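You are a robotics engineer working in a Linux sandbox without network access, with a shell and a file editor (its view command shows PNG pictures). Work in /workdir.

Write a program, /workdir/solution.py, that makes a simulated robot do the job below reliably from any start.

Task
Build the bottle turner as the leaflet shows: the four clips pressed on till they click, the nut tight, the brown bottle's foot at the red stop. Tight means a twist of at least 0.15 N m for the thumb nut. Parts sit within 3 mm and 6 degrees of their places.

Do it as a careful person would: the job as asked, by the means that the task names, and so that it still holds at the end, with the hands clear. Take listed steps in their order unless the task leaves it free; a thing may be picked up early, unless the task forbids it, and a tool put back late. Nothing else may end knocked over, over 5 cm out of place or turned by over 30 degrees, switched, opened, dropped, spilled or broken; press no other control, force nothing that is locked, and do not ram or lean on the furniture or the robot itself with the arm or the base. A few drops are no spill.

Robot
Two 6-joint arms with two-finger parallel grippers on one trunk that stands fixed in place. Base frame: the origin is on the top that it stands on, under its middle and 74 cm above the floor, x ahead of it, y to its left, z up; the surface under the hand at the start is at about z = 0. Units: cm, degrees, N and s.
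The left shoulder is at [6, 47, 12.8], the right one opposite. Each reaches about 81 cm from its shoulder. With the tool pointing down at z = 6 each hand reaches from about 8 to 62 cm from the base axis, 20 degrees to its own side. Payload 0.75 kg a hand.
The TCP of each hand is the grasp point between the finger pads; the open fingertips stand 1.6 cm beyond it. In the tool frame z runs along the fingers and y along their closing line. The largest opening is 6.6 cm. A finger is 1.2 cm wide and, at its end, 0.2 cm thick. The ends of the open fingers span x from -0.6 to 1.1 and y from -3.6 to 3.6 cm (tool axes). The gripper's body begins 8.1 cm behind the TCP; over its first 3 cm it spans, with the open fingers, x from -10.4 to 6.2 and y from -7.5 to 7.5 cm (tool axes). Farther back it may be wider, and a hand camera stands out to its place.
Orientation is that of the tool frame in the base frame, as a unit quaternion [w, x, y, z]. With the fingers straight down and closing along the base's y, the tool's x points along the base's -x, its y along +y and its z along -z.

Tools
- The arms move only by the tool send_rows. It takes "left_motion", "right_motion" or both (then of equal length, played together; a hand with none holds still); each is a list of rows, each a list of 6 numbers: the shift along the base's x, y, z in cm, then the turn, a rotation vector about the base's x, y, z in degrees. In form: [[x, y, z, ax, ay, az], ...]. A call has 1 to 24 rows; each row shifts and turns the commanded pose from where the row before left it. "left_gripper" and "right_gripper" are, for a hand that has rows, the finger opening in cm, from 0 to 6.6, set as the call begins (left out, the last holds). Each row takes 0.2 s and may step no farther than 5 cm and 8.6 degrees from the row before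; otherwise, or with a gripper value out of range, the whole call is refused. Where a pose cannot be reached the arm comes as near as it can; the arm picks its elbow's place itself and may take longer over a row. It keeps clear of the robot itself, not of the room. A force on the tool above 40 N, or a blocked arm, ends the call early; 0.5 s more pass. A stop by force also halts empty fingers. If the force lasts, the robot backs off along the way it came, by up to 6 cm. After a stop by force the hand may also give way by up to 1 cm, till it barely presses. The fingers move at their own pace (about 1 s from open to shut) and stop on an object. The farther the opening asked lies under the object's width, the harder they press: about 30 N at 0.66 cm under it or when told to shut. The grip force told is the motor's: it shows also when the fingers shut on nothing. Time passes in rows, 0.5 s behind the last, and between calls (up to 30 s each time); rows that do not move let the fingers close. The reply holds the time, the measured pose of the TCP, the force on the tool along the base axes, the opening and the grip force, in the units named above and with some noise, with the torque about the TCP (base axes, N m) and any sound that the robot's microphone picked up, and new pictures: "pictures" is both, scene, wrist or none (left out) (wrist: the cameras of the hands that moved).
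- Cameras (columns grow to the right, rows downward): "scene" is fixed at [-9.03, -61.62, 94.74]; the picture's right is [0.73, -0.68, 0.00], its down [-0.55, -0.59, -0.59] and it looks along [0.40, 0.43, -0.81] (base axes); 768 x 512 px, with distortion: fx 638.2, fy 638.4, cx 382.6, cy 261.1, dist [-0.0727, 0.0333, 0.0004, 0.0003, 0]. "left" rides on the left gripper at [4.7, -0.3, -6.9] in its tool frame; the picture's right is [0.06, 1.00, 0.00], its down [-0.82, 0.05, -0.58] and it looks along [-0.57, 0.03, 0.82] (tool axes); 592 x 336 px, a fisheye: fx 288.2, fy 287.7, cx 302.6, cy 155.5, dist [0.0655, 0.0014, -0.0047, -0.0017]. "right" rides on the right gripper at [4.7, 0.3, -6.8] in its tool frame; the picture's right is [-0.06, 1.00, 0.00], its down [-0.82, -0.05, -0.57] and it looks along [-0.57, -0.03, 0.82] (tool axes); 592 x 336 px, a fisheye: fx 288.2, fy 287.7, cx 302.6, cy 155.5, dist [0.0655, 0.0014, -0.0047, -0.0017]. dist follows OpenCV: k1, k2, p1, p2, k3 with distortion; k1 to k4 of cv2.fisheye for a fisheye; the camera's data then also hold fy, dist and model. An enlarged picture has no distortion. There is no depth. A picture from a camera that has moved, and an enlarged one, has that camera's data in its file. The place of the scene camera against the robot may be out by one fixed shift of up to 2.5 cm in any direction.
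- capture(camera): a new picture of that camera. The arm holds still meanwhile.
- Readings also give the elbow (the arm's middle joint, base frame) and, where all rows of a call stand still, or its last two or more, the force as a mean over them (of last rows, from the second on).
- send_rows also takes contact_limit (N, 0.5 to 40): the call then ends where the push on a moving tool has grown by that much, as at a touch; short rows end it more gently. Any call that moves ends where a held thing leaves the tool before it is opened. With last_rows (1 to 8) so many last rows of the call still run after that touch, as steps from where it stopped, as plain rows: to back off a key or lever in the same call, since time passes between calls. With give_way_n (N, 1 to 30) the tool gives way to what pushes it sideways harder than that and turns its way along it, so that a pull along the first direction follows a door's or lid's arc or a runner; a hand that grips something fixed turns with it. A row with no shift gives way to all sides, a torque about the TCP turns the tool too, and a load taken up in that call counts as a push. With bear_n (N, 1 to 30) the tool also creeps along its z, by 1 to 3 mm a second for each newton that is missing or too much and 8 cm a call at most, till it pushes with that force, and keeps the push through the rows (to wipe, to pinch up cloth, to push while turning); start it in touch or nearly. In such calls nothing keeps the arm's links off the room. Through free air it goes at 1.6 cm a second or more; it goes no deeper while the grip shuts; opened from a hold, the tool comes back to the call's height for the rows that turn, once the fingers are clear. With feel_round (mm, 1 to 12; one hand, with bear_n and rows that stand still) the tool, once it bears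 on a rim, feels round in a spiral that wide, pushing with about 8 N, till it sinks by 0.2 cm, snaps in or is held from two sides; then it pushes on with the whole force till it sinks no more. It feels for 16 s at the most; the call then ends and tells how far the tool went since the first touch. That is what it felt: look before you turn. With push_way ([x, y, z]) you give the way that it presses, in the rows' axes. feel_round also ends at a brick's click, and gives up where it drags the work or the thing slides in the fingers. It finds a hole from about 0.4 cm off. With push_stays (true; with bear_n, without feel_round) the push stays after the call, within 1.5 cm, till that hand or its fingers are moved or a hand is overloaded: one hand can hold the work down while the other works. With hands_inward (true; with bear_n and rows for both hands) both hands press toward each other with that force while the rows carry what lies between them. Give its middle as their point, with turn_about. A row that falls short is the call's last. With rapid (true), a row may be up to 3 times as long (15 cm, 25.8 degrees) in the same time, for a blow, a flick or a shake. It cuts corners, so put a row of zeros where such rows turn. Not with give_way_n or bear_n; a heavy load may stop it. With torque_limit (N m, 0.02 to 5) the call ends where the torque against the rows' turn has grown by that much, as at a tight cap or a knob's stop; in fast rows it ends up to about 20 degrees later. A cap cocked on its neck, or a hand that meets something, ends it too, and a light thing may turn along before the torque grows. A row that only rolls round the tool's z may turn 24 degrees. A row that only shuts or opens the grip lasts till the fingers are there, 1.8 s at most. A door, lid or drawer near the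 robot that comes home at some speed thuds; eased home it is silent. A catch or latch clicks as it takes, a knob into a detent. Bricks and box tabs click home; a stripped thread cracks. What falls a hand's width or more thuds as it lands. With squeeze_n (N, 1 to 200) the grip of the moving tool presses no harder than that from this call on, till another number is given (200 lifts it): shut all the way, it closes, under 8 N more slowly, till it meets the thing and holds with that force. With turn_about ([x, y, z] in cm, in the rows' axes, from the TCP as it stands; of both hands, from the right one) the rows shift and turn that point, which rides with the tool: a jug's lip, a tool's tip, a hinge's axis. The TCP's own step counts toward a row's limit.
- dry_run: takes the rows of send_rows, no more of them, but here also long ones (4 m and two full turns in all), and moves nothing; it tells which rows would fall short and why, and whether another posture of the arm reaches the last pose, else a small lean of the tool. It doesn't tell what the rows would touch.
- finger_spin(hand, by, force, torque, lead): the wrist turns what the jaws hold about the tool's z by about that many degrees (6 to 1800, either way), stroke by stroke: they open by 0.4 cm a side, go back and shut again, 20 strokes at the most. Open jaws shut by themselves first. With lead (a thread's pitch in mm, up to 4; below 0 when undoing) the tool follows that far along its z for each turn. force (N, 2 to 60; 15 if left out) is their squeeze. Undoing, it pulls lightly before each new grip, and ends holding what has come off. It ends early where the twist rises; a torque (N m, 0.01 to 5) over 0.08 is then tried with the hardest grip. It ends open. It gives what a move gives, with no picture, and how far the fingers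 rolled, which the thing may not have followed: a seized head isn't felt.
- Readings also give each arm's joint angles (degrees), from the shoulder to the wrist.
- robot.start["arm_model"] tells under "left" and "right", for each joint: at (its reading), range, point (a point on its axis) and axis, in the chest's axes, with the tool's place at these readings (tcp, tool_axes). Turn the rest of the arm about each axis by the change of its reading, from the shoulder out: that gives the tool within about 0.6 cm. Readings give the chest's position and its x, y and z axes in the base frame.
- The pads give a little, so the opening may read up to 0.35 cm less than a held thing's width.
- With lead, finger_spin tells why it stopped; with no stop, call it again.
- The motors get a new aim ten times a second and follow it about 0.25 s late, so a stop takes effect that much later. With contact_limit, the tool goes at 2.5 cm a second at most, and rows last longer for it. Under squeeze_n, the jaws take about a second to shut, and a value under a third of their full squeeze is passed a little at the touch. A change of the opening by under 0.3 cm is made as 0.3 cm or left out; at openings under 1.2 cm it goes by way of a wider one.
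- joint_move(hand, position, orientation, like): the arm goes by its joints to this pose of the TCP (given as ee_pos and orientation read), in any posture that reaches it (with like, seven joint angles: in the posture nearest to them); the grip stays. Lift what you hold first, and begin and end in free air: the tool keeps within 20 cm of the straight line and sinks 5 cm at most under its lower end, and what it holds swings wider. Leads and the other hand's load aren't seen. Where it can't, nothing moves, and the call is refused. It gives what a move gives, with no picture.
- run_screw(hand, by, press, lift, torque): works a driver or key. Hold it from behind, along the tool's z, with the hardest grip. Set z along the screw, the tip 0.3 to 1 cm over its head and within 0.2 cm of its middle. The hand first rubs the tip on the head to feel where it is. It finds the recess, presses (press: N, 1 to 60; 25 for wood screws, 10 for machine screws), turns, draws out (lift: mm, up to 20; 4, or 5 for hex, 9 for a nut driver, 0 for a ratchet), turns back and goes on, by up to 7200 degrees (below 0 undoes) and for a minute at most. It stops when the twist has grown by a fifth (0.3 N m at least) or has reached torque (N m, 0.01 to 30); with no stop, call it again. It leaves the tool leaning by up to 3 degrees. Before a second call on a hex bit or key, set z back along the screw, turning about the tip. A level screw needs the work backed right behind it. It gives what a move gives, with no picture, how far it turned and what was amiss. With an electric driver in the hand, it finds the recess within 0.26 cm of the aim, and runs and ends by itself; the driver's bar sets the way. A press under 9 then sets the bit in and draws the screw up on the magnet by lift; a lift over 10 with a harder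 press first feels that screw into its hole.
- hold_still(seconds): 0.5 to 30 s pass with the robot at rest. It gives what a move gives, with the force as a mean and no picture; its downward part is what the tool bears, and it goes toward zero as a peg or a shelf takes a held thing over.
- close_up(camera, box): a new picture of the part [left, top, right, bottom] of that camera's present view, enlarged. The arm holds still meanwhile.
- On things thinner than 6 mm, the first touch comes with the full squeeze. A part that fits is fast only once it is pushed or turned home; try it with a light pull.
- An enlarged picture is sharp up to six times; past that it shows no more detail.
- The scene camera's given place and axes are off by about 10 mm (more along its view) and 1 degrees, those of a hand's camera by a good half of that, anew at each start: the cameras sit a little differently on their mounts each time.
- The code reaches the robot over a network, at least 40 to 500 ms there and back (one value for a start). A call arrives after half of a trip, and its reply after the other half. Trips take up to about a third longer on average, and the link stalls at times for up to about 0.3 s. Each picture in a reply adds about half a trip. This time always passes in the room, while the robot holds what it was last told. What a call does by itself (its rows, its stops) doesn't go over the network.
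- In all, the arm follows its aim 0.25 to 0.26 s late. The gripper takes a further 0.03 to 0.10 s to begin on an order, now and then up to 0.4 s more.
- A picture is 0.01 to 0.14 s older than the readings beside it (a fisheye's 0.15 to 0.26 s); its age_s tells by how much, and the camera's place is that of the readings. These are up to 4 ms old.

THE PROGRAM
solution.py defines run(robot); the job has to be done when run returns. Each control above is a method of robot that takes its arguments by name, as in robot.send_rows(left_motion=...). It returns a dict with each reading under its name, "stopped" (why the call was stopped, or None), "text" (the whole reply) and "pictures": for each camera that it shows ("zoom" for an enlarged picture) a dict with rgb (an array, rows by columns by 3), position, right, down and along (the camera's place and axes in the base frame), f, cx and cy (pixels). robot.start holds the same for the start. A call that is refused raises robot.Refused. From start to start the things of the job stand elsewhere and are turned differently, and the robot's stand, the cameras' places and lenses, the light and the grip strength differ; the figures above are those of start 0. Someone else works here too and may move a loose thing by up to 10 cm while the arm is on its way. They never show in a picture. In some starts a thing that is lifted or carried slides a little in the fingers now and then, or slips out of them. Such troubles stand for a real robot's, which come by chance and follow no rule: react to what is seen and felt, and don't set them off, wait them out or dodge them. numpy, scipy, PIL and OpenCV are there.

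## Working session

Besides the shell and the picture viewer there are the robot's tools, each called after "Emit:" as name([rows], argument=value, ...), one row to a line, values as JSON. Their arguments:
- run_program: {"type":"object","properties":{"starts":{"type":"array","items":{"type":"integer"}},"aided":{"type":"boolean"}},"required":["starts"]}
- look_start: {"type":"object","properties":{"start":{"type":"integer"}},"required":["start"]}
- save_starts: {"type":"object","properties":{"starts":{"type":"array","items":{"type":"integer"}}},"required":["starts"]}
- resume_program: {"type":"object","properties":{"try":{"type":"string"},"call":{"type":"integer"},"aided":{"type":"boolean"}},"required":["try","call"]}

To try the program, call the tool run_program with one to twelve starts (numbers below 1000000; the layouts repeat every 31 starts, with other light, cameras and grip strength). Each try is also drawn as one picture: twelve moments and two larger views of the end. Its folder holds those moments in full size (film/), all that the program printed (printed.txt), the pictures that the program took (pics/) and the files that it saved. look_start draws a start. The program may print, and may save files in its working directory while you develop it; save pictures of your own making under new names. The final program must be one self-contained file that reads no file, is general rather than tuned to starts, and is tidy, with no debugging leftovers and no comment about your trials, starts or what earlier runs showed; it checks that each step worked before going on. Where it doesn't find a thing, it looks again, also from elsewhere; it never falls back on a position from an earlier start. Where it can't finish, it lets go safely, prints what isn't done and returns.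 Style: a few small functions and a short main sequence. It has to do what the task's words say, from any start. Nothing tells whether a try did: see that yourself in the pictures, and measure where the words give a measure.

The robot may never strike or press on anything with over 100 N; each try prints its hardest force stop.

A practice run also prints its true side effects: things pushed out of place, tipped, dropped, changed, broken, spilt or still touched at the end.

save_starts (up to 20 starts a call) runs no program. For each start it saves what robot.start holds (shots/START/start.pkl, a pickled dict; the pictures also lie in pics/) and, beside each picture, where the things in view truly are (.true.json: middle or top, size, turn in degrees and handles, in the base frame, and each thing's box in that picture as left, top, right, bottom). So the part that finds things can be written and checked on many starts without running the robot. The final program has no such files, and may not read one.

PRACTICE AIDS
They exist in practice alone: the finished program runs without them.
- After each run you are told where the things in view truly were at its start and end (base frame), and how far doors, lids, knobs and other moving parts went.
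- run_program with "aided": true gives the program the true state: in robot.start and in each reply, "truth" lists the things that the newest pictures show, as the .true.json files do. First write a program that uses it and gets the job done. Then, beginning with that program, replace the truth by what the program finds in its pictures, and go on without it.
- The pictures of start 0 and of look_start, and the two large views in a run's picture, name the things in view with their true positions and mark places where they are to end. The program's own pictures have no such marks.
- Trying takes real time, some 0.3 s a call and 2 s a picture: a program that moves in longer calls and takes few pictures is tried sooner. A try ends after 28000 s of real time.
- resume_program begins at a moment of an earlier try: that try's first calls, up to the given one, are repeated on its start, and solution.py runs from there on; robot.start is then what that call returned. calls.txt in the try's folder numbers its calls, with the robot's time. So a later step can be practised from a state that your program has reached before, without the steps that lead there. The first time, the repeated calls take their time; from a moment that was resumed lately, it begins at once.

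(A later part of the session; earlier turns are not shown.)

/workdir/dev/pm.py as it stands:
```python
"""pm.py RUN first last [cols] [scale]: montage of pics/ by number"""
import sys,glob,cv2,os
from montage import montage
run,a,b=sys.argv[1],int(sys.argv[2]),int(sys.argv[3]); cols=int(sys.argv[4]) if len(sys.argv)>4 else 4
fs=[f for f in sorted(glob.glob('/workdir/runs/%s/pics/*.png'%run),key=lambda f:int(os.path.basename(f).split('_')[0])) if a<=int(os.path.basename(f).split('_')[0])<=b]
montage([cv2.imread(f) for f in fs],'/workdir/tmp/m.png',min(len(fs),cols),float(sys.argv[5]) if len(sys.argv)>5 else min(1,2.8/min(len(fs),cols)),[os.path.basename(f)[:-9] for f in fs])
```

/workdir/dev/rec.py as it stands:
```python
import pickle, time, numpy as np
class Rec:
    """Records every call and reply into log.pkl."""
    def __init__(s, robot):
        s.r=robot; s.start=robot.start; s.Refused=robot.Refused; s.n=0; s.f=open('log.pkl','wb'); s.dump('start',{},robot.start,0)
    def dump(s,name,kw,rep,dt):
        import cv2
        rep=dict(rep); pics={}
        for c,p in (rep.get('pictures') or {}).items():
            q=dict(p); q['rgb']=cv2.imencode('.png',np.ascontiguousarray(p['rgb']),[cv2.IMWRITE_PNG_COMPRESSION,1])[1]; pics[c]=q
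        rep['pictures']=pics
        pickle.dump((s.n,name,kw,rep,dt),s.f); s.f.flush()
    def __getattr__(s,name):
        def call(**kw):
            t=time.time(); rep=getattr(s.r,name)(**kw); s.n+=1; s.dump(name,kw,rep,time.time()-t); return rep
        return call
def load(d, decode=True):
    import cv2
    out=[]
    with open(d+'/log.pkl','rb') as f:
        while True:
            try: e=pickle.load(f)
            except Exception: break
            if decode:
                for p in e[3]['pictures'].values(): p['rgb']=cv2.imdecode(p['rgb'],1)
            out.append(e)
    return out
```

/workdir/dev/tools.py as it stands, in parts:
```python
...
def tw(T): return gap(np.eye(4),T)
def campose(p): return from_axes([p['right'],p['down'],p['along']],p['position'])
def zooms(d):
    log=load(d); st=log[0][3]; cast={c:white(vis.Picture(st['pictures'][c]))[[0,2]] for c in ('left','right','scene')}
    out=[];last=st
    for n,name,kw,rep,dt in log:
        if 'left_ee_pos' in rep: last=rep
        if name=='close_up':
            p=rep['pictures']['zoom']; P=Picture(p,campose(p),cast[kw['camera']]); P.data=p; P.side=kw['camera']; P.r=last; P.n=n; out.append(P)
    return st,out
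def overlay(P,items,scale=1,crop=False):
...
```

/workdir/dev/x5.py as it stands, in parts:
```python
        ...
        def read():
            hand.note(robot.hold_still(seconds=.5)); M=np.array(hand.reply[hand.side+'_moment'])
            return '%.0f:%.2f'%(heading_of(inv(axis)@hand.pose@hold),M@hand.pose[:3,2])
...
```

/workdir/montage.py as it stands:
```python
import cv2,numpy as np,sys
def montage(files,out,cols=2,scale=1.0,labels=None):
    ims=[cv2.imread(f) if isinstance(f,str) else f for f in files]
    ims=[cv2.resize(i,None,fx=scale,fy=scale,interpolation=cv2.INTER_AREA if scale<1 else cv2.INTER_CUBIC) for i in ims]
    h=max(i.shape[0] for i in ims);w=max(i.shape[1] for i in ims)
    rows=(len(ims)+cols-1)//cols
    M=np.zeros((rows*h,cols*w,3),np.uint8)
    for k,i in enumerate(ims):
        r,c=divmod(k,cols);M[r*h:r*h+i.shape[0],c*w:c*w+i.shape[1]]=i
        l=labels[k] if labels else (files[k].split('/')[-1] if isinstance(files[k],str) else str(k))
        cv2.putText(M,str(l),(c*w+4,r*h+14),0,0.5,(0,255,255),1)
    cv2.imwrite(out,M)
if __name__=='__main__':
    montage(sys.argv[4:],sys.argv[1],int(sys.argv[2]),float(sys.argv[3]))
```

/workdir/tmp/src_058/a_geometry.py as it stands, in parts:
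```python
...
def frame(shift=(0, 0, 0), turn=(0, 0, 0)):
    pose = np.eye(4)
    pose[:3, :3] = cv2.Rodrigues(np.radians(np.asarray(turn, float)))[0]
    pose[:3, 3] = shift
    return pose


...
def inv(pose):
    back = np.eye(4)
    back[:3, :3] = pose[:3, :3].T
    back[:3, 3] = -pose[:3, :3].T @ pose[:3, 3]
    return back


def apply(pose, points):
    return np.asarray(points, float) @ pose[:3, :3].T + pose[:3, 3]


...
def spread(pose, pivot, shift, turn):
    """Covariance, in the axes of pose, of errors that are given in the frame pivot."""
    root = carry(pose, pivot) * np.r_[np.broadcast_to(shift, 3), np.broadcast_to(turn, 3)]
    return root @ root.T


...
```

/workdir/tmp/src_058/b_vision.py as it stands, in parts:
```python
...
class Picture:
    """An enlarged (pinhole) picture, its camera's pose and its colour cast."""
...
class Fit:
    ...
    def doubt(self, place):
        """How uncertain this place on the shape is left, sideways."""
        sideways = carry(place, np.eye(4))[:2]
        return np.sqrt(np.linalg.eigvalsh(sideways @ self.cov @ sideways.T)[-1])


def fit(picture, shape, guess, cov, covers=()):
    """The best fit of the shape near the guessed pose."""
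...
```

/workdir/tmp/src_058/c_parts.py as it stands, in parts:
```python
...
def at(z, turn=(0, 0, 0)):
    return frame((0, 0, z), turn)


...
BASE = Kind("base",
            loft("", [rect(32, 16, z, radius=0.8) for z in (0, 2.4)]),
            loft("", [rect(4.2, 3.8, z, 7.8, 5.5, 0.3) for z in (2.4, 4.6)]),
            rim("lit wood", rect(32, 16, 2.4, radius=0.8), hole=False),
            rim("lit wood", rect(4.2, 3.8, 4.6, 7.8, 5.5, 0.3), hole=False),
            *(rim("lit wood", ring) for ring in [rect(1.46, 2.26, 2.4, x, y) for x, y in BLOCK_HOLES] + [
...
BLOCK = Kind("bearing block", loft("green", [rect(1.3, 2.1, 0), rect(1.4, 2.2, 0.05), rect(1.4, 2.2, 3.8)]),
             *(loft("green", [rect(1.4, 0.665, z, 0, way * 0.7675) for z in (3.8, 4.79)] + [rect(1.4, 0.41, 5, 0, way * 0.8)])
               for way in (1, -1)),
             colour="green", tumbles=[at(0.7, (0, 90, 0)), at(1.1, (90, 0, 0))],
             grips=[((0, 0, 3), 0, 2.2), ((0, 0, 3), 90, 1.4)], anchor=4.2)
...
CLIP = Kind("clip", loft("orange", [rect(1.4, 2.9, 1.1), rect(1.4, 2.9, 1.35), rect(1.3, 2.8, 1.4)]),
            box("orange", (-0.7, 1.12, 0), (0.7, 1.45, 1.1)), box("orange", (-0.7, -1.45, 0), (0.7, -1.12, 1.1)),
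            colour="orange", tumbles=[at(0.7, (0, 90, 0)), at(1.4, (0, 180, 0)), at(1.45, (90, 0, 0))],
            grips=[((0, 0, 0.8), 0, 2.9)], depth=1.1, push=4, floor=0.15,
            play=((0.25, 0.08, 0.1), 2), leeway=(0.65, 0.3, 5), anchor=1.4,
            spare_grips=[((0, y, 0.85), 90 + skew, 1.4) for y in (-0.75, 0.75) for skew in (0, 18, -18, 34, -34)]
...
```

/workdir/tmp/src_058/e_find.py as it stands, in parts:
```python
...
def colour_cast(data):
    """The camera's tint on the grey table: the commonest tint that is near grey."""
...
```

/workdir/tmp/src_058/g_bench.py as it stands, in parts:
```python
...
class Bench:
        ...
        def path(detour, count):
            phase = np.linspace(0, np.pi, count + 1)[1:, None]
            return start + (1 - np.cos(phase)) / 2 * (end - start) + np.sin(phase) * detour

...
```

```bash
cd /workdir/dev && cat > c2.py <<'E'
from tools import *
import json,glob,os
run=sys.argv[1]; nums=[int(x) for x in sys.argv[5:]]; B=frame((float(sys.argv[2]),float(sys.argv[3]),0),(0,0,float(sys.argv[4])))
calls=[l.split() for l in open('../runs/%s/calls.txt'%run)]; cu=[int(c[0]) for c in calls if c[-1]=='close_up']
fs=sorted(glob.glob('../runs/%s/pics/*zoom.png'%run),key=lambda f:int(os.path.basename(f).split('_')[0])); ids=[int(os.path.basename(f).split('_')[0]) for f in fs]
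def data(n):
    d=json.load(open('../runs/%s/pics/%03d_zoom.json'%(run,n))); d['rgb']=cv2.imread('../runs/%s/pics/%03d_zoom.png'%(run,n))[:,:,::-1]; return d
cast=colour_cast(data(nums[0])); ims=[]
hole=frame((3.4,.6,1.2))
for n in nums:
    d=data(n); P=Picture(d,campose(d),cast); P.data=d
    print(n,'call',cu[ids.index(n)],'cam in base',tw(inv(B)@P.pose))
E
python3 c2.py 059_start203 33.5 7.7 -91 463 465 467 478 481 484 486; sed -n 410,425p ../runs/059_start203/calls.txt | tr '\n' ';'; cat ../src/g_bench.py
```

```text
463 call 418 cam in base [ -1.27   0.4   19.18 103.82 112.44  33.78]
465 call 420 cam in base [ -0.75   0.38  17.07 105.11 114.56  32.32]
467 call 422 cam in base [ -0.64   0.36  16.42 105.77 115.21  31.31]
478 call 433 cam in base [ -0.4    0.52  14.24 106.27 114.3   30.72]
481 call 436 cam in base [  0.29   0.59  20.44 106.09 114.06  31.43]
484 call 439 cam in base [ -0.86   0.38  19.17 103.46 112.17  33.88]
486 call 441 cam in base [ -0.83   0.55  17.21 103.35 112.25  33.92]
410 690.2 s close_up;411 691.8 s send_rows;412 693.1 s send_rows;413 694.5 s send_rows;414 696.4 s send_rows;415 697.3 s joint_move;416 703.1 s send_rows;417 704.9 s send_rows;418 705.0 s close_up;419 707.2 s send_rows;420 707.3 s close_up;421 709.0 s send_rows;422 709.2 s close_up;423 710.8 s send_rows;424 711.7 s send_rows;425 712.6 s send_rows;

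# ---------------------------------------------------------------- the bench: what is where, and ways round it


BACK_WALL = 68
BACK = 6  # how far behind a grip the hand pauses to look
LEANS = range(-54, 61, 6)
STROKE = 60  # the hand turns the nut from this many degrees before its goal to as many after it
DETOURS = [np.array([0, -rise, rise * pull, 0, 0, 0]) for rise in (0, 5, 10, 16, 24, 34) for pull in (0, 0.8)[:1 + (rise > 0)]]
STOCK = {BOTTLE: 1, HOPPER: 1, PEG: 1, POST: 1, ARM: 1, NUT: 1, PAN: 1, ROLLER: 2, BLOCK: 4, CLIP: 4}


class Thing:
    """pose is None while it isn't found; home is where its support stands.

    Once it is fitted, seat is its place on the base, and stance is how it was last seen to stand there.
    """

    def __init__(self, kind, pose=None):
        self.kind, self.pose, self.home, self.seat, self.score = kind, pose, None, None, 0
        self.stance, self.play, self.last_place, self.failed_grasps = np.eye(4), kind.play, None, []
        self.handled = self.fallen = self.snapped = False

    def lose(self):
        """Forget where it is; if it was in the hand, or went missing before, it may also have fallen over."""
        self.fallen = self.handled or self.last_place is not None
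        self.last_place, self.pose, self.seat, self.score = self.pose[:3, 3], None, None, 0
        self.failed_grasps = []


# One way to take a thing: the hand, how the thing is turned for it, the tool's pose on the thing so turned,
# and the width between the fingers once they grip and before.
Plan = namedtuple("Plan", "cost hand thing turn grasp width opening", defaults=[None] * 6)


def is_ready(thing):
    """Whether the thing lies as it was laid out, and not as after a fall."""
    return np.allclose(thing.pose[2], thing.kind.rests[0][2], atol=0.3)


def opening(width, play):
    return min(width + play, OPEN)


class Bench:
    def __init__(self, robot):
        self.robot, self.hands = robot, [Hand(robot, side) for side in ("left", "right")]
        self.things = [Thing(PEDESTAL, frame(hand.shoulder * [1, 1, 0])) for hand in self.hands] + [Thing(POLE, frame())]
        self.base, self.easel = Thing(BASE), Thing(EASEL)
        self.left_wall = self.hands[0].shoulder[1] + 9  # taken to be close by till the table is seen to go farther
        self.things += [self.base, self.easel] + [Thing(kind) for kind in STOCK for _ in range(STOCK[kind])]

    def loose(self, *kinds):
        return [thing for thing in self.things if thing.kind in kinds and thing.seat is None]

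    def one(self, kind):
        return next(thing for thing in self.things if thing.kind is kind)

    def fitted(self):
        return [thing for thing in self.things if thing.seat is not None]

    def shapes(self, *skip):
        return ([(thing.kind.shape, thing.pose) for thing in self.things if thing.pose is not None and thing not in skip]
                + [(thing.kind.support.shape, thing.home) for thing in self.things if thing.home is not None])

    def shift_base(self, pose):
        self.base.pose = pose
        for thing in self.fitted():
            thing.pose = pose @ thing.seat

    def covers(self, picture, *skip):
        return picture.fingers + self.shapes(*skip)

    def clearances(self, points, skip):
        """How near the points come to the table, the walls and each thing."""
        gaps = [points[:, 2].min(), BACK_WALL - points[:, 0].max(), self.left_wall - points[:, 1].max()]
        for shape, pose in self.shapes(skip):
            local = apply(inv(pose), points)
            near = local[((local > shape.low - 4) & (local < shape.high + 4)).all(1)]
            if len(near):
                gaps.append(shape.distance(near).min())
        return np.array(gaps)

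    def effort(self, hand, pose, width, rise, skip):
        """The cost of working at a tool pose: the arm's strain and the hand's nearness to things."""
        if pose[2, 2] > -0.3:
            return np.inf
        postures = [hand.solve(each) for each in (pose, pose @ at(-BACK), moved(pose, (0, 0, rise)))]
        cost = sum(hand.strain(joints) for joints in postures)
        for joints in postures:
            if cost < np.inf:
                gaps = self.clearances(hand.points(joints, width), skip)
                cost += np.sum(np.clip(1 - gaps / 1.2, 0, 1) ** 2) if gaps.min() > 0.05 else np.inf
        return cost

    def put_efforts(self, hand, thing, goal, grasp, width):
        """The effort at the goal for each turn that leaves the thing as it is; the nut's is that of a whole stroke."""
        kind = thing.kind
        efforts = [self.effort(hand, goal @ turn @ grasp, opening(width, 0.8), kind.depth + 2, thing) for turn in kind.turns]
        steps = STROKE // kind.symmetry if kind is NUT else 0
        return np.mean([np.roll(efforts, step) for step in range(-steps, steps + 1)], 0)

    def plan(self, thing, start, goal, grips, bound=np.inf):
        """The easiest way, if any costs less than the bound, to take the thing from the start to the goal."""
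        kind, best = thing.kind, Plan(bound)
        pad, sides = PAD + [0, 0, 0 if is_upright(start) else 0.3], (0,) if is_upright(goal) else (90, -90)
        for lean, side, hand, (point, heading, width) in product(sorted(LEANS, key=abs), sides, self.hands, grips):
            skew = (heading + 45) % 90 - 45  # the pads square up a thing that they meet askew
            grasp, wide = pointing(point, heading - skew, lean + side) @ frame(-pad), opening(width, 1.6 + abs(skew) / 20)
            cost = ((lean - 3) / 30) ** 2 + max(abs(lean) - 36, 0) / 6 + (skew / 30) ** 2
            cost += sum(np.exp(-20 * abs(grasp - failed)[:3, :3].max() ** 2) for failed in thing.failed_grasps)
            if cost >= best.cost:
                continue
            turns = [turn @ frame(point) @ about_z(skew) @ inv(frame(point)) for turn in kind.turns]
            takes = [self.effort(hand, start @ turn @ grasp, wide, 1, thing) for turn in turns]
            cost += 0.7 * min(takes)
            if cost < best.cost:
                cost += min(self.put_efforts(hand, thing, goal, grasp, width))
            if cost < best.cost:
                best = Plan(cost, hand, thing, turns[np.argmin(takes)], grasp, width, wide)
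        return best

    def free_spots(self, thing, rest):
        """Poses on the table, with room round them, in which the thing rests like that."""
        points = thing.kind.shape.points[::9]
        headings = range(0, thing.kind.symmetry if is_upright(rest) else 360, 90)
        for x, y, heading in product((16, 24, 32, 40), range(-36, 37, 9), headings):
            pose = frame((x, y, 0), (0, 0, heading)) @ rest
            if self.clearances(apply(pose, points), thing)[1:].min() > 3.9:
                yield pose

    def risk(self, hand, joints):
        """A cost that is over 20 where the hand or its load would hit something, or the arm can't go."""
        points = hand.points(joints, hand.width)
        if hand.load:
            points = np.r_[points, apply(hand.forward(joints + hand.offsets)[2] @ hand.hold, hand.load.kind.shape.points[::9])]
        gaps = self.clearances(points, hand.load)
        return np.sum(np.clip(1 - gaps / 4, 0, 2) ** 2 + 20 * (gaps < 0.3)) + min(hand.strain(joints) / 4, 20)

    def swing(self, hand, pose, **options):
        """Go to a pose by the joints, in an arch that clears what is known."""
        hand.pin_command()
        start, end = hand.joints, hand.solve(pose)

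        def path(detour, count):
            phase = np.linspace(0, np.pi, count + 1)[1:, None]
            return start + (1 - np.cos(phase)) / 2 * (end - start) + np.sin(phase) * detour

        def cost(detour):
            return 0.01 * abs(detour).sum() + sum(self.risk(hand, joints) for joints in path(detour, 16)[:-1])

        detour = min(DETOURS, key=cost)
        count = int(np.max((abs(end - start) / 2 + abs(detour)) * np.pi / [4, 4, 5, 7, 7, 7])) + 3
        hand.follow([*path(detour, count), end], **options)
        if hand.reply["stopped"]:
            raise Setback("the hand was held up on its way")
```

```bash
cd /workdir/dev && cat >> c2.py <<'E'
    G=B
    for k in range(2): f=fit(P,BASE.shape,G,spread(G,G,.8,3) if k==0 else spread(G,G,.3,1.5)); G=f.pose
    blk=fit(P,BLOCK.shape,G@hole,spread(G@hole,G@hole,.1,1.5))
    print('   base %.2f doubt %.2f'%(f.score,f.doubt(hole@at(4.2))),tw(inv(B)@G),'block %.2f'%blk.score,tw(inv(G@hole)@blk.pose))
    ims.append(overlay(P,[(BASE.shape,G),(BLOCK.shape,blk.pose)]))
montage(ims,'../tmp/m.png',3,1,list(map(str,nums)))
E
python3 c2.py 059_start203 33.5 7.7 -91 463 465 467 478 481 486
```

```text
463 call 418 cam in base [ -1.27   0.4   19.18 103.82 112.44  33.78]
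   base 0.49 doubt 0.05 [-0.85 -0.26  0.27 -0.71  1.07  1.2 ] block 0.46 [-0.01 -0.01  0.05 -0.57  0.18  0.12]
465 call 420 cam in base [ -0.75   0.38  17.07 105.11 114.56  32.32]
   base 0.44 doubt 0.05 [-0.82 -0.26  0.27 -0.72  1.17  1.3 ] block 0.45 [-0.   -0.01  0.05 -0.71  0.09  0.64]
467 call 422 cam in base [ -0.64   0.36  16.42 105.77 115.21  31.31]
   base 0.38 doubt 0.05 [-0.97 -0.22  0.32 -1.05  0.67  1.11] block 0.35 [-0.06  0.    0.03 -0.08 -1.16  0.17]
478 call 433 cam in base [ -0.4    0.52  14.24 106.27 114.3   30.72]
   base 0.34 doubt 0.04 [-0.74 -0.16  0.3  -0.55  1.09  1.26] block 0.13 [ 0.01  0.02  0.04 -0.19  0.31 -0.14]
481 call 436 cam in base [  0.29   0.59  20.44 106.09 114.06  31.43]
   base 0.61 doubt 0.04 [-0.84 -0.27  0.32 -0.82  1.1   1.11] block 0.18 [0.01 0.01 0.04 0.02 0.43 0.06]
486 call 441 cam in base [ -0.83   0.55  17.21 103.35 112.25  33.92]
   base 0.47 doubt 0.05 [-0.87 -0.23  0.3  -0.61  1.15  1.37] block 0.15 [ 0.03  0.02  0.02 -0.3   0.34 -0.49]
```

View /workdir/tmp/m.png

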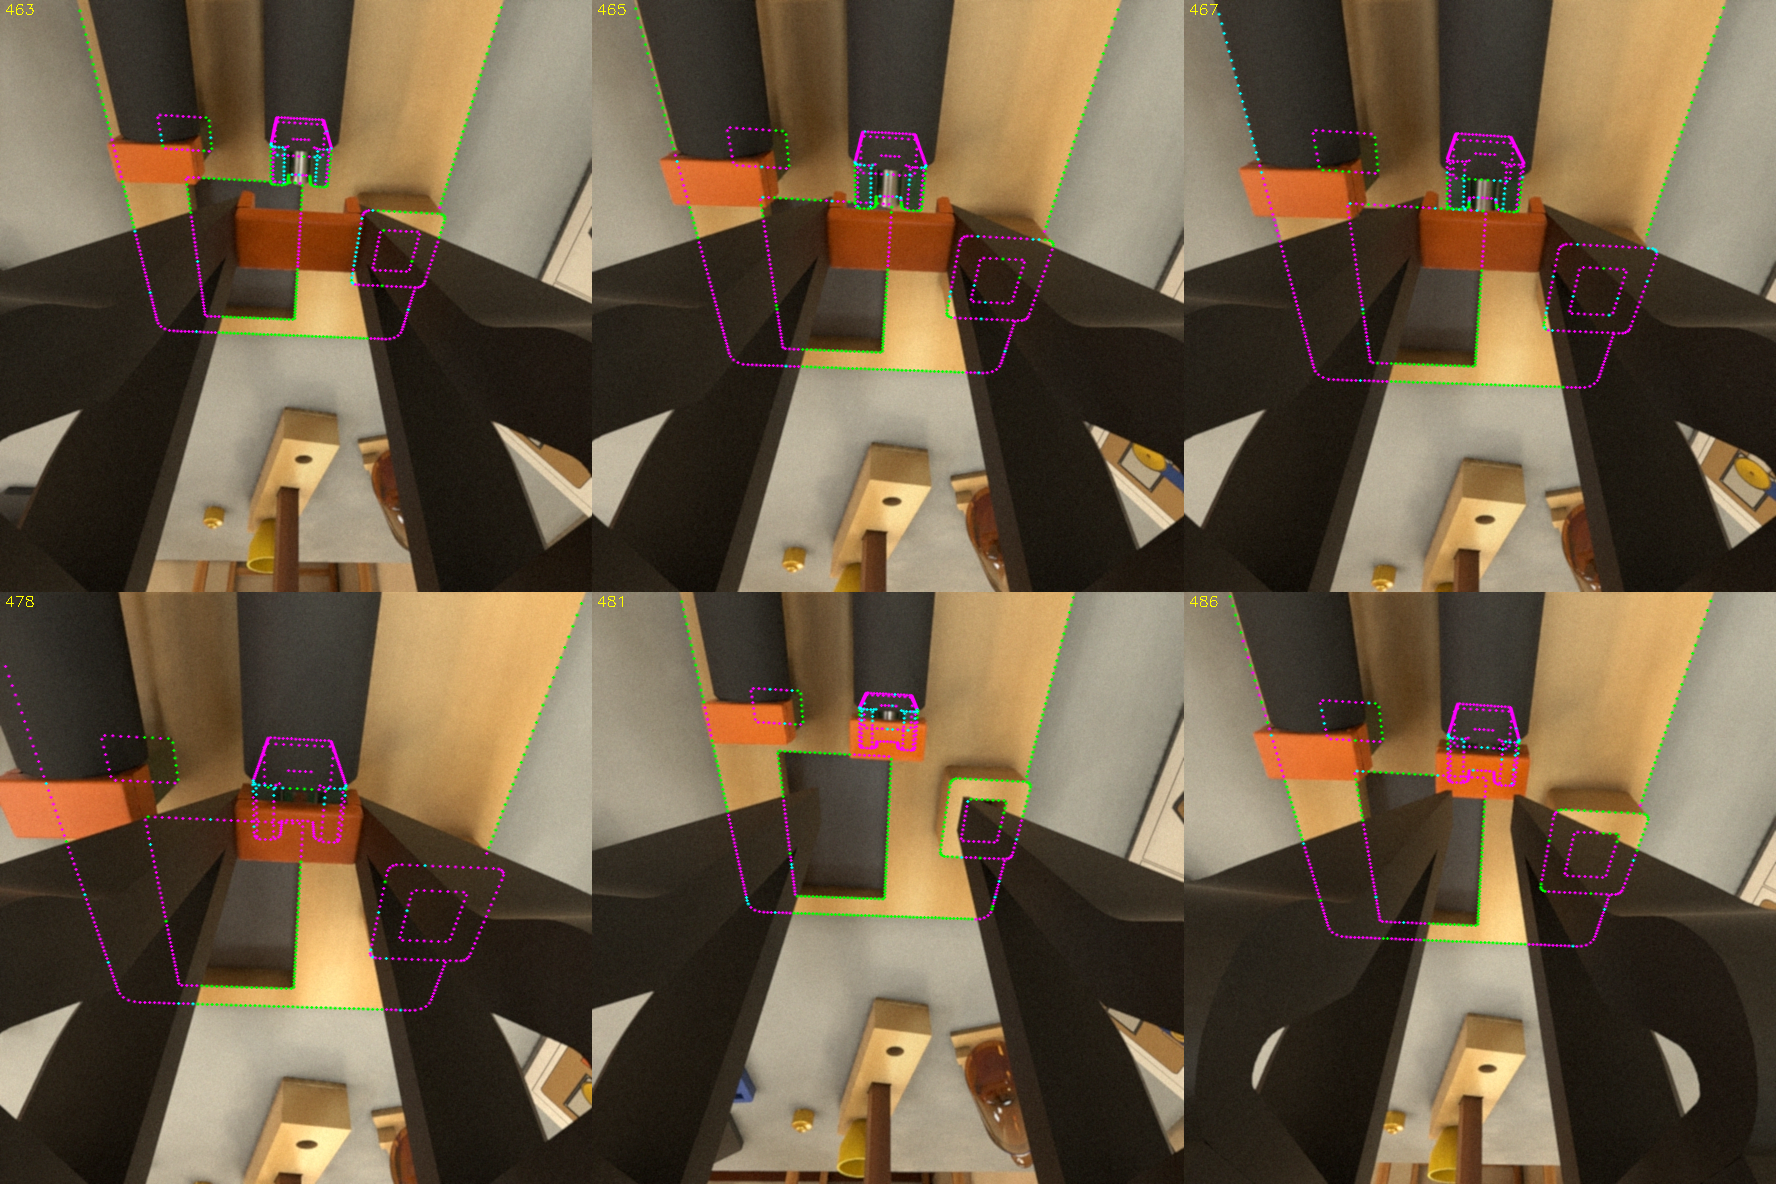

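```bash
cd /workdir/dev && cat > c3.py <<'E'
exec(open('c2.py').read().split('for n in nums')[0])
for n in nums:
    d=data(n); P=Picture(d,campose(d),cast); P.data=d
    G=B
    for k in range(2): f=fit(P,BASE.shape,G,spread(G,G,.8,3) if k==0 else spread(G,G,.3,1.5)); G=f.pose
    S=G@hole@at(4.2); res=[]
    up=(inv(S)@P.pose)[2,3]-8.7
    for dx in(-.3,0,.3,.6,.9):
      for du in (-.3,0,.3):
        g=S@frame((dx,0,up+du)); f=fit(P,CLIP.shape,g,spread(g,g,.3,(1,4,1.5))); res.append((f.score,f.pose))
    res.sort(key=lambda r:-r[0]); print(n,'cam',(inv(S)@P.pose)[:3,3])
    for s,p in res[:15:3]: print('    %.2f'%s,tw(inv(S)@p),'in cam',(inv(P.pose)@p)[:3,3])
    ims.append(overlay(P,[(CLIP.shape,res[0][1])],3,crop=500))
montage(ims,'../tmp/m.png',4,.8,list(map(str,nums)))
E
python3 c3.py 059_start203 33.5 7.7 -91 463 465 467 478
```

```text
463 cam [-4.16 -0.16 13.5 ]
    0.56 [-0.1  -0.02  5.35  0.59 -3.14  0.13] in cam [-0.1  -1.36  9.  ]
    0.54 [-0.09 -0.02  5.34  0.65 -3.29  0.2 ] in cam [-0.1  -1.35  9.02]
    0.54 [-0.08 -0.02  5.34  0.63 -3.49  0.15] in cam [-0.1  -1.35  9.02]
    0.53 [-0.07  0.01  5.32 -0.22 -3.33 -0.15] in cam [-0.07 -1.35  9.05]
    0.52 [-0.07 -0.02  5.32  0.67 -3.59  0.15] in cam [-0.11 -1.35  9.04]
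465 cam [-3.66 -0.17 11.4 ]
    0.54 [ 0.06  0.05  3.11  0.2  -0.99  0.36] in cam [-0.1  -1.35  8.99]
    0.53 [ 0.07  0.05  3.11  0.19 -1.14  0.36] in cam [-0.1  -1.35  8.99]
    0.53 [ 0.07  0.05  3.1   0.23 -1.01  0.36] in cam [-0.11 -1.35  9.01]
    0.52 [ 0.08  0.04  3.08  0.24 -1.14  0.39] in cam [-0.11 -1.35  9.02]
    0.51 [ 0.09  0.04  3.07  0.3  -1.49  0.35] in cam [-0.12 -1.35  9.04]
467 cam [-3.25 -0.33 10.72]
    0.54 [ 0.26 -0.04  2.32 -0.13  0.03  0.57] in cam [-0.09 -1.34  9.01]
    0.53 [ 0.24 -0.05  2.34  0.22  0.28  0.64] in cam [-0.1  -1.34  8.97]
    0.52 [ 0.27 -0.05  2.31  0.18 -0.08  0.71] in cam [-0.1  -1.34  9.02]
    0.51 [ 0.26 -0.06  2.31  0.32 -0.15  0.7 ] in cam [-0.11 -1.34  9.01]
    0.51 [ 0.26 -0.06  2.31  0.38  0.06  0.73] in cam [-0.11 -1.34  9.01]
478 cam [-3.31 -0.06  8.55]
    0.56 [ 0.25 -0.    0.18 -0.54 -0.11 -0.24] in cam [-0.13 -1.35  8.99]
    0.56 [ 0.26 -0.    0.17 -0.57 -0.1  -0.24] in cam [-0.13 -1.35  9.  ]
    0.55 [ 0.26 -0.    0.18 -0.57 -0.13 -0.24] in cam [-0.13 -1.35  9.  ]
    0.55 [ 0.26 -0.    0.17 -0.57 -0.13 -0.25] in cam [-0.13 -1.35  9.  ]
    0.55 [ 0.26 -0.    0.17 -0.57 -0.11 -0.25] in cam [-0.13 -1.35  9.  ]
```

View /workdir/tmp/m.png

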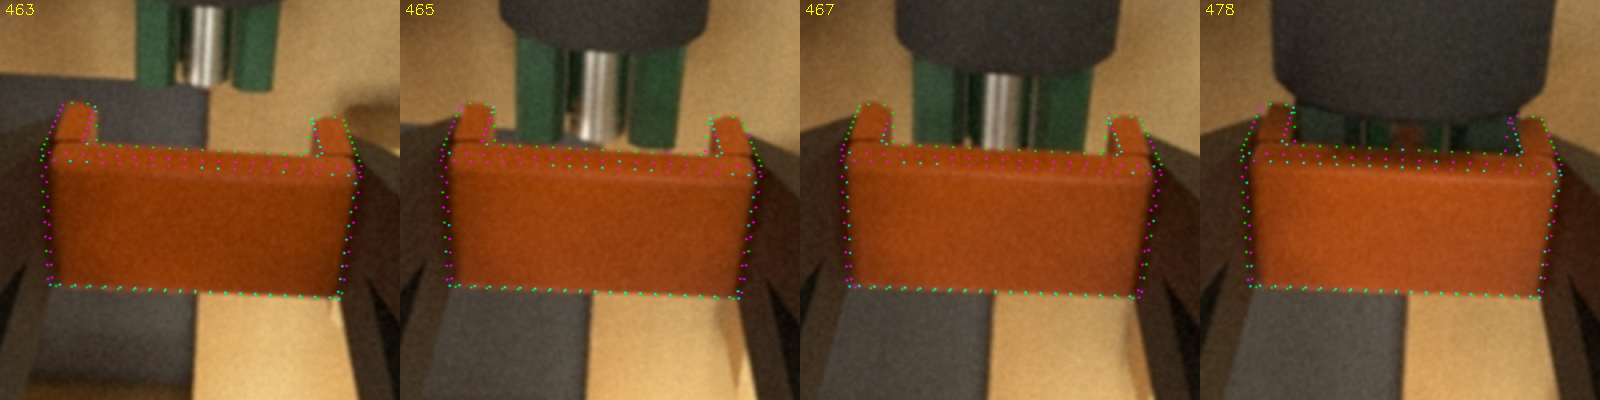

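```bash
cd /workdir/dev && cat > c4.py <<'E'
exec(open('c2.py').read().split('for n in nums')[0])
for n in nums:
    d=data(n); P=Picture(d,campose(d),cast); P.data=d
    G=B
    for k in range(2): f=fit(P,BASE.shape,G,spread(G,G,.8,3) if k==0 else spread(G,G,.3,1.5)); G=f.pose
    S=G@hole@at(4.2); res=[]
    for dx in(-.3,0,.3,.6,.9):
        g=S@frame((dx,0,-.05)); f=fit(P,CLIP.shape,g,spread(g,g,(.3,.1,.08),(1,2,1.5))); res.append((f.score,f.pose))
    res.sort(key=lambda r:-r[0]); s,p=res[0]; print(n,'call',cu[ids.index(n)],'%.2f'%s,tw(inv(S)@p))
    ims.append(overlay(P,[(CLIP.shape,res[0][1]),(CLIP.shape,S@frame((0,-5.2,0)))],3,crop=500))
montage(ims,'../tmp/m.png',4,.8,list(map(str,nums)))
E
python3 c4.py 059_start203 33.5 7.7 -91 481 484 486 503 505 522 541 611; grep -h -A14 "== press" ../runs/058_start160/out.txt | sed -E 's/ +/ /g' | cut -c1-150 | tail -34
```

```text
481 call 436 0.69 [ 0.39  0.02 -0.2   0.08  0.33 -0.2 ]
484 call 439 0.61 [ 0.39  0.02 -0.16 -0.2   0.32 -0.2 ]
486 call 441 0.53 [ 0.4   0.05 -0.16  0.   -0.72 -0.13]
503 call 457 0.62 [ 0.44  0.03 -0.14  0.02  0.01  0.03]
505 call 459 0.55 [ 0.44  0.06 -0.11 -0.35 -1.83 -0.32]
522 call 475 0.63 [ 0.51  0.05 -0.15 -0.22  0.06  0.19]
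541 call 494 0.52 [ 0.48  0.02 -0.05 -0.58 -1.99  0.25]
611 call 562 0.55 [ 0.53  0.06 -0.1  -0.16 -1.79  0.17]
 settle 1 [-0.08 0.01 0.01]
see 0.70 0.59 329 [ 0.03 -0.03 -0. 0.09 0.02 -0. ]
--
== press right cost 0.9 lean 6 416
base 0.98 0.95 0.28 0.01 [0.35 0.26 0.06 0.54 0.65 0.56]
host 0.94 0.69 245 0.03 [-0.01 -0.01 0.02 -0.46 1.64 0.57]
base 0.98 0.96 0.23 0.02 [ 0. -0.14 0.09 0.51 0.74 -0.12]
host 0.98 0.68 274 0.03 [-0.04 -0.01 0.02 -0.27 2.77 0.38]
 touch [-0.05 0.01 0.1 0.04 0.18 -0.04]
 press 8 [ 0. -0.02 -0.01] [-0.08 -0.08 -0. ] [-1.0, -1.3, 3.1] 
 press 16 [ 0.01 -0.06 -0.04] [-0.25 -0.07 -0.08] [0.4, 0.3, 3.4] 
 press 22 [-0.01 -0.07 -0.07] [-0.41 -0.07 0.24] [-1.4, -2.3, 7.0] 
 press 27 [-0.05 -0.08 -0.05] [-0.57 -0.06 -0.09] [-2.0, -3.4, 8.4] 
 press 32 [-0.02 -0.03 -0.17] [-0.57 0.1 0.25] [-7.5, -7.8, 15.0] heard: snap
== SAVED 434 15 mount 712.1 733.4
== take clip left cost 2.5 lean -24 1.4 3.9 [15.44 38.33 0. ] 712.1 434
see 1.00 0.75 227 [ 0.09 0.16 -0.03 0.1 0.15 -0.38]
 settle 1 [-0.02 0.14 -0.07]
--
== press right cost 0.9 lean 6 483
base 1.00 0.96 0.25 0.02 [-0.01 0.01 0.18 0.64 0.7 0.01]
host 0.90 0.66 249 0.03 [ 0.02 0.03 0.02 -0.31 1.3 -0.17]
base 1.00 0.95 0.25 0.02 [-0. 0.02 0.1 0.75 0.76 0.08]
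host 0.97 0.68 277 0.03 [ 0. 0.03 0.04 -0.08 2.57 -0.26]
 touch [-0.1 -0.04 0.1 0.05 0.48 -0.22]
 press 8 [-0.03 -0.03 0. ] [0. 0. 0.] [8.6, 9.3, 8.0] 
 press 16 [-0.07 -0.2 -0. ] [-0.48 0.19 0.09] [-8.9, -7.2, 5.7] 
 press 22 [-0.03 0.06 -0.02] [-0.15 0.16 0.16] [-8.6, -9.4, 10.1] 
 press 27 [-0. 0.04 -0.13] [-0.23 0.26 0.01] [-5.6, -3.1, 17.0] heard: snap
== SAVED 497 17 mount 783.2 837.1
== take catch pan right cost 0.5 lean 0 5.6 6.6 [ 21.84 -31.3 0. ] 837.1 497
see 1.00 0.90 1407 [-0.02 -0.11 -0. 0.14 0.16 -0.38]
 settle 1 [-0.04 0.03 0.11]
see 0.92 0.79 1688 [ 0.02 -0.02 -0.02 0.16 0.16 -0.02]
```

View /workdir/tmp/m.png

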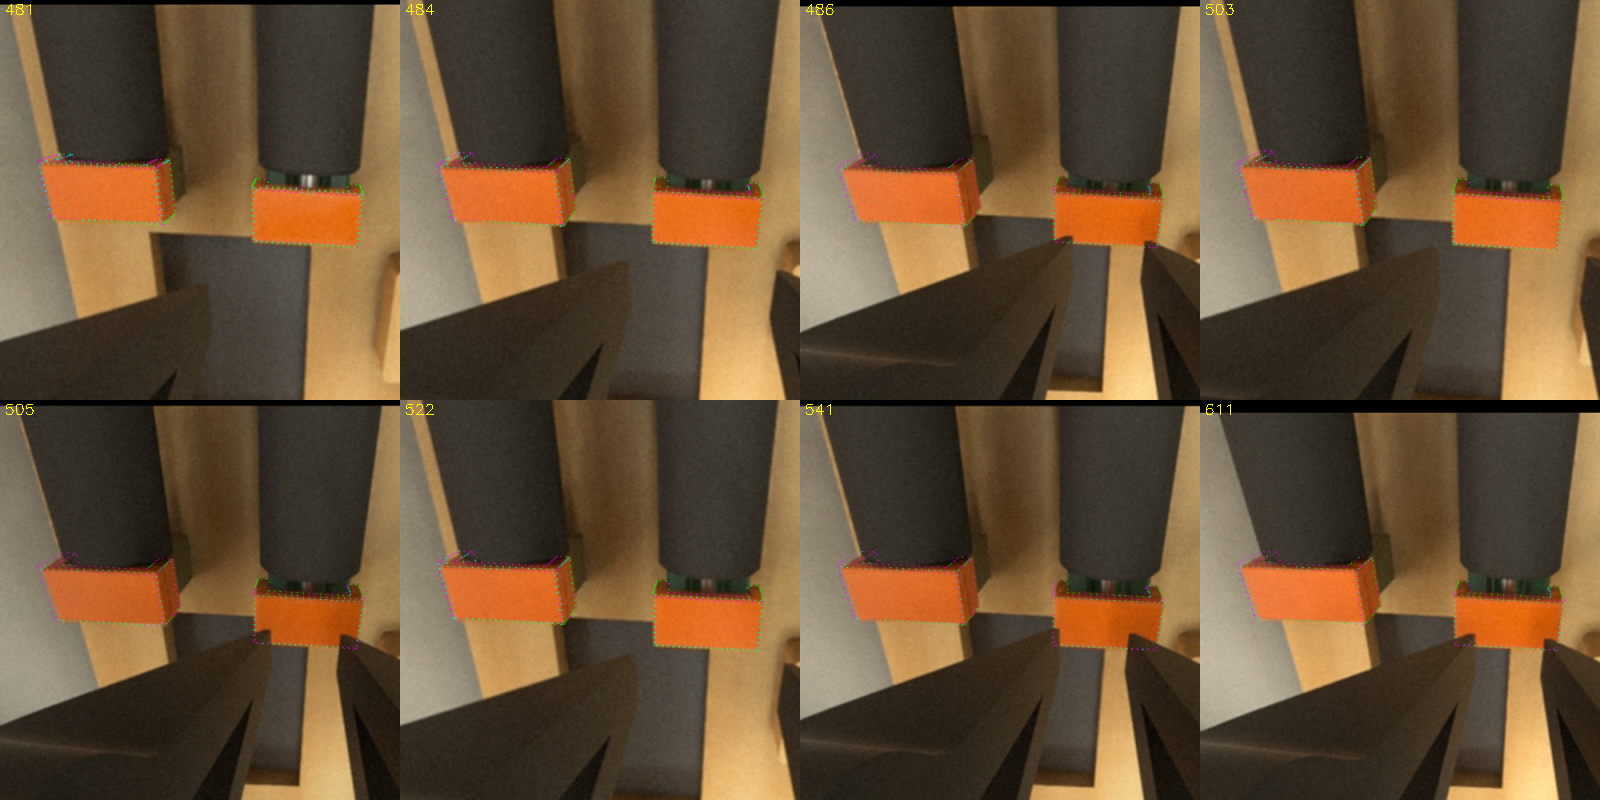

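```bash
cd /workdir/dev && cat > c5.py <<'E'
"""all clips seen in each close-up of a final run, against the true base pose"""
from tools import *
import json,glob,os
run=sys.argv[1]; B=frame((float(sys.argv[2]),float(sys.argv[3]),0),(0,0,float(sys.argv[4])))
calls=[l.split() for l in open('../runs/%s/calls.txt'%run)]; cu=[int(c[0]) for c in calls if c[-1]=='close_up']
fs=sorted(glob.glob('../runs/%s/pics/*zoom.png'%run),key=lambda f:int(os.path.basename(f).split('_')[0])); ids=[int(os.path.basename(f).split('_')[0]) for f in fs]
for n,c in zip(ids,cu):
    d=json.load(open('../runs/%s/pics/%03d_zoom.json'%(run,n)))
    if int(sys.argv[5])<=c<=int(sys.argv[6]): print(n,c,calls[c-1][1],np.round(apply(inv(B),np.array(d['position'])+9*np.array(d['along'])),0),end='; ')
E
python3 c5.py 059_start205 30.7 3.3 -84 230 620; echo; cd ..; grep -h -E "^  press .*snap" runs/0[45]*/out.txt | awk '{print $2}' | sort -n | uniq -c
```

```text
267 234 377.5 [-34.  19.   8.]; 269 236 379.4 [-34.  19.   5.]; 278 244 394.2 [-4.  1. 12.]; 280 246 396.0 [-4.  1.  9.]; 282 248 397.4 [-4.  0.  8.]; 294 260 408.0 [-4.  1.  5.]; 297 263 411.8 [-4.  0. 11.]; 302 267 421.8 [-32.  26.   9.]; 305 270 424.8 [-32.  25.   5.]; 317 281 442.8 [-4. -5. 12.]; 319 283 444.4 [-4. -5. 10.]; 321 285 445.9 [-4. -5.  9.]; 332 296 455.7 [-4. -5.  5.]; 335 299 459.4 [-4. -4. 11.]; 340 303 468.6 [-26. -10.   8.]; 342 305 470.4 [-26. -11.   4.]; 349 312 482.6 [-12.  -4.  12.]; 351 314 484.6 [-12.  -5.  10.]; 353 316 486.3 [-12.  -5.   9.]; 360 323 491.8 [-12.  -4.   7.]; 364 326 495.6 [-12.  -4.  13.]; 367 329 502.4 [-12.  -4.  12.]; 369 331 504.5 [-12.  -5.  10.]; 386 347 528.7 [-12.  -5.  12.]; 388 349 530.7 [-12.  -5.  10.]; 400 361 548.6 [-22.   5.   7.]; 403 363 550.5 [-21.   5.   4.]; 412 372 563.4 [-12.   1.  12.];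 414 374 565.6 [-12.   1.  10.]; 416 376 567.4 [-12.   1.   9.]; 423 383 573.2 [-12.   1.   7.]; 426 386 577.2 [-12.   1.  13.]; 430 389 583.8 [-12.   1.  12.]; 432 391 585.5 [-12.   1.  10.]; 443 402 602.4 [-40.   2.   7.]; 445 404 604.2 [-40.   2.   4.]; 454 412 618.0 [ 5. -5. 12.]; 456 414 619.9 [ 5. -5. 10.]; 458 416 621.4 [ 5. -5.  9.]; 464 422 626.0 [ 5. -5.  7.]; 467 425 628.9 [ 5. -5.  9.]; 469 427 630.5 [ 5. -5.  9.]; 475 433 635.4 [ 5. -5.  7.]; 478 436 639.2 [ 5. -5. 13.]; 485 442 654.2 [ 2. -4. 12.]; 487 444 656.1 [ 2. -5. 10.]; 500 457 679.9 [-29. -13.   7.]; 502 459 681.8 [-29. -13.   4.]; 511 467 697.5 [ 3.  0. 12.]; 513 469 699.7 [ 3.  0. 10.]; 515 471 701.2 [3. 0. 9.]; 520 476 705.1 [3. 0. 7.]; 523 479 708.8 [ 2. -0. 13.]; 527 483 719.4 [ 4.  1. 14.]; 535 490 736.8 [ 6. -1. 20.]; 538 493 744.1 [ 7. -2. 27.]; 543 498 758.7 [-25.  -4.  27.]; 547 501 773.7 [-29. -13.   7.]; 549 503 777.1 [-29. -13.   4.]; 557 511 794.6 [ 3.  0. 12.]; 559 513 796.6 [3. 0. 9.]; 561 515 798.3 [3. 0. 8.]; 569 523 806.1 [3. 0. 6.]; 572 526 809.8 [ 1.  0. 12.]; 579 532 826.8 [ 2.  1. 13.]; 581 534 828.6 [ 2.  1. 10.]; 596 549 849.7 [ 2.  1. 12.]; 598 551 851.5 [ 2.  1. 10.]; 611 563 870.7 [24. -4.  9.]; 613 565 872.7 [24. -3.  5.]; 621 573 888.9 [ 9. -2. 10.]; 623 575 890.9 [ 9. -2.  7.]; 625 577 892.5 [ 9. -2.  7.]; 638 590 905.9 [ 9. -2.  4.]; 642 593 909.8 [ 9. -2. 10.]; 646 597 918.2 [32.  3. 16.]; 648 599 920.1 [32.  3. 12.]; 658 609 935.5 [ 7.  6. 18.]; 660 611 938.0 [ 7.  6. 16.]; 662 613 939.9 [ 7.  6. 15.]; 
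      2 16
    133 22
    129 27
     14 32
```

```bash
cd /workdir/dev && python3 - <<'E'
import cv2
from montage import montage
ns=[360,364,367,369,386,388,464,475,478,487,520,523,527,535,543,547,569,572,579,581,596,598,621,642]
montage([cv2.imread('../runs/059_start205/pics/%03d_zoom.png'%n)[60:460,96:496] for n in ns],'../tmp/m.png',6,.7,list(map(str,ns)))
E
```

```text
(no output)
```

View /workdir/tmp/m.png

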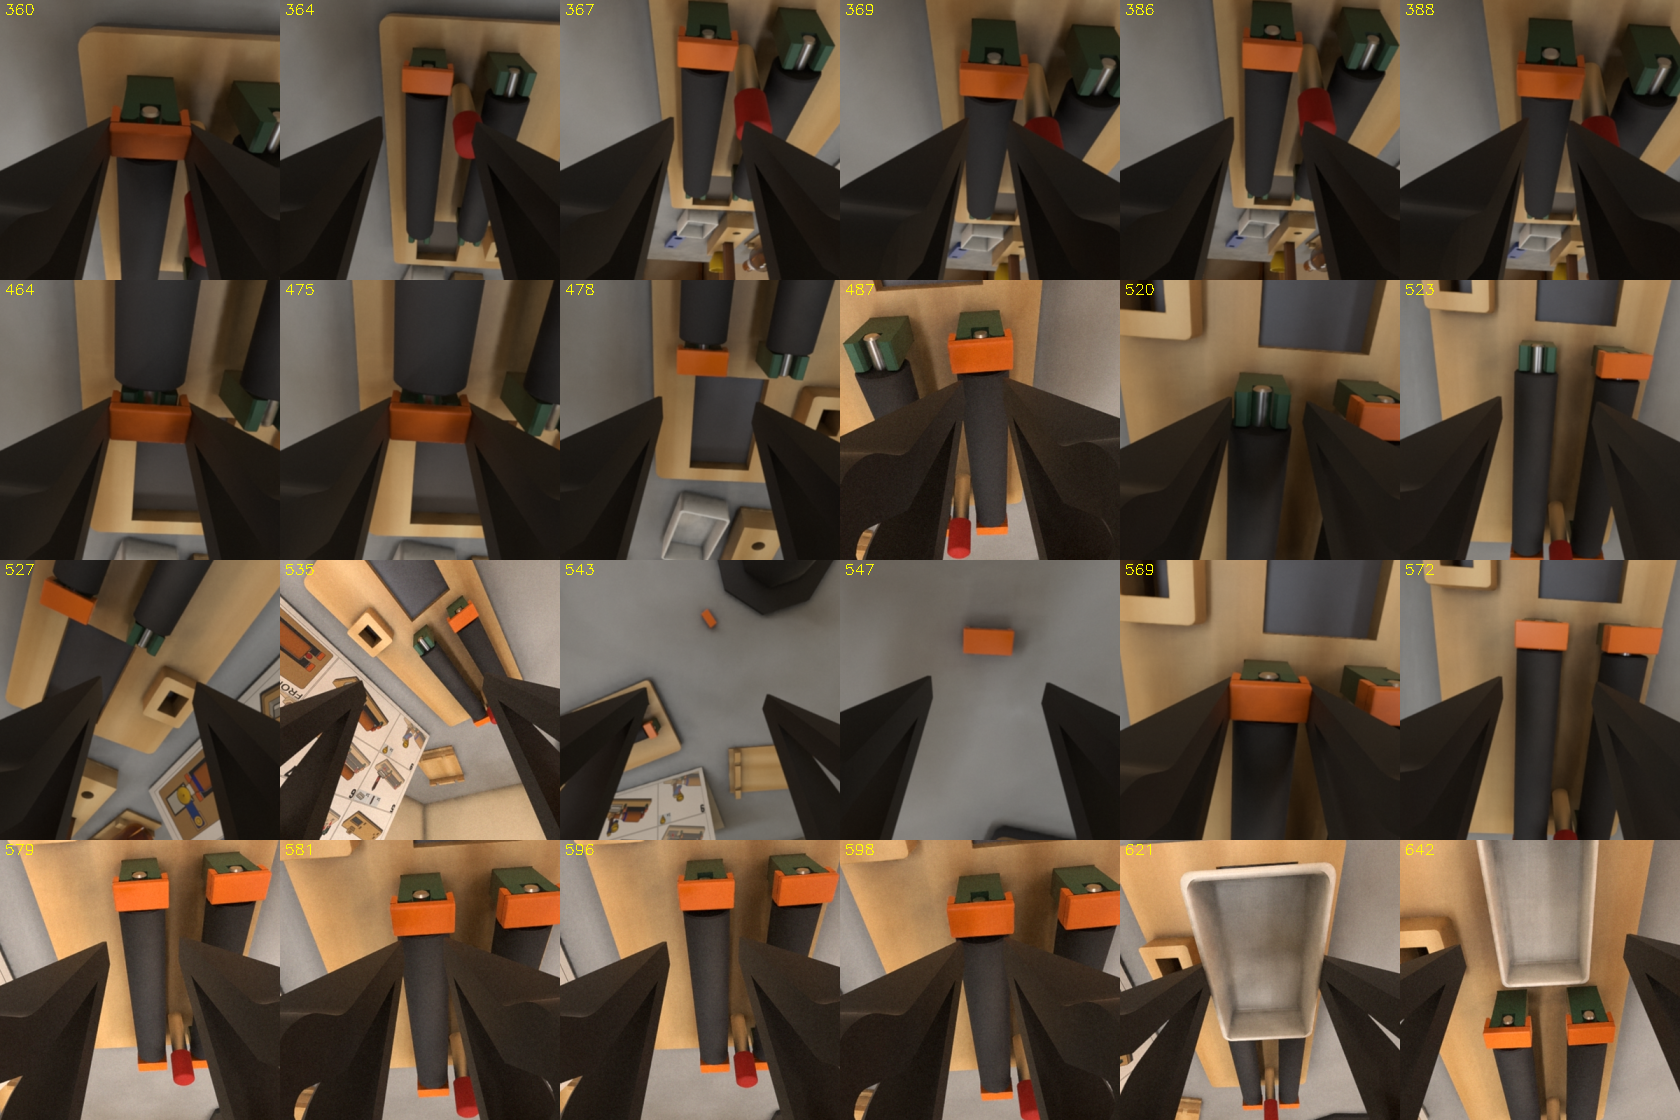

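```bash
cd /workdir/dev && sed -i 's/^hole=frame((3.4,.6,1.2))/hole=frame((*eval(os.environ.get("H","3.4,.6")),1.2))/' c2.py && sed -i 's/for dx in(-.3,0,.3,.6,.9):\n        g/XX/' c4.py && sed -i 's/for dx in(-.3,0,.3,.6,.9)/for dx in(-.6,-.3,0,.3,.6)/' c4.py && H=-13.4,-4.6 python3 c4.py 059_start205 30.7 3.3 -84 364 367 369 386 388; python3 c4.py 059_start205 30.7 3.3 -84 572 579 581 596 598;  sed -n '331,361p;457,467p;534,563p' ../runs/059_start205/calls.txt | sed 's/ s send_rows//' | tr '\n' ';'; python3 pm.py 059_start205 500 515 5
```

```text
364 call 326 0.61 [-0.02  0.04  0.    0.15 -0.6  -0.74]
367 call 329 0.61 [ 0.03  0.05 -0.04  0.2   0.62 -0.93]
369 call 331 0.58 [ 0.03  0.05 -0.    0.16 -0.56 -0.79]
386 call 347 0.61 [ 0.1   0.06 -0.04 -0.08  0.75 -0.61]
388 call 349 0.59 [ 0.13  0.06 -0.04  0.05 -0.08 -0.49]
572 call 526 0.71 [-0.06 -0.07 -0.09  0.24 -0.42  0.03]
579 call 532 0.68 [-0.08 -0.06 -0.02 -0.04  1.13  0.03]
581 call 534 0.60 [-0.09 -0.06 -0.06  0.13 -0.76  0.14]
596 call 549 0.65 [ 0.01 -0.   -0.03  0.03  1.23 -0.42]
598 call 551 0.60 [ 0.01  0.   -0.07 -0.14 -1.68 -0.38]
331 504.5 s close_up;332 506.0;333 507.0;334 507.9;335 509.5;336 511.1;337 512.6;338 514.2;339 515.8;340 517.3;341 518.5;342 519.4;343 521.4;344 523.4;345 524.5 s joint_move;346 528.7;347 528.7 s close_up;348 530.6;349 530.7 s close_up;350 532.2;351 533.1;352 534.1;353 535.6;354 537.2;355 538.9;356 540.4;357 541.4;358 543.3;359 544.8 s joint_move;360 548.6;361 548.6 s close_up;457 679.9 s close_up;458 681.7;459 681.8 s close_up;460 683.1;461 684.3;462 685.3;463 687.1;464 687.8 s joint_move;465 693.9;466 697.5;467 697.5 s close_up;534 828.6 s close_up;535 830.1;536 831.1;537 832.0;538 833.6;539 835.1;540 836.8;541 838.4;542 840.0;543 841.3;544 842.3;545 844.3;546 846.2;547 847.4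 s joint_move;548 849.7;549 849.7 s close_up;550 851.5;551 851.5 s close_up;552 852.9;553 853.9;554 854.8;555 856.4;556 858.0;557 859.5;558 861.1;559 862.1;560 864.1;561 865.0 s joint_move;562 870.6;563 870.7 s close_up;
```

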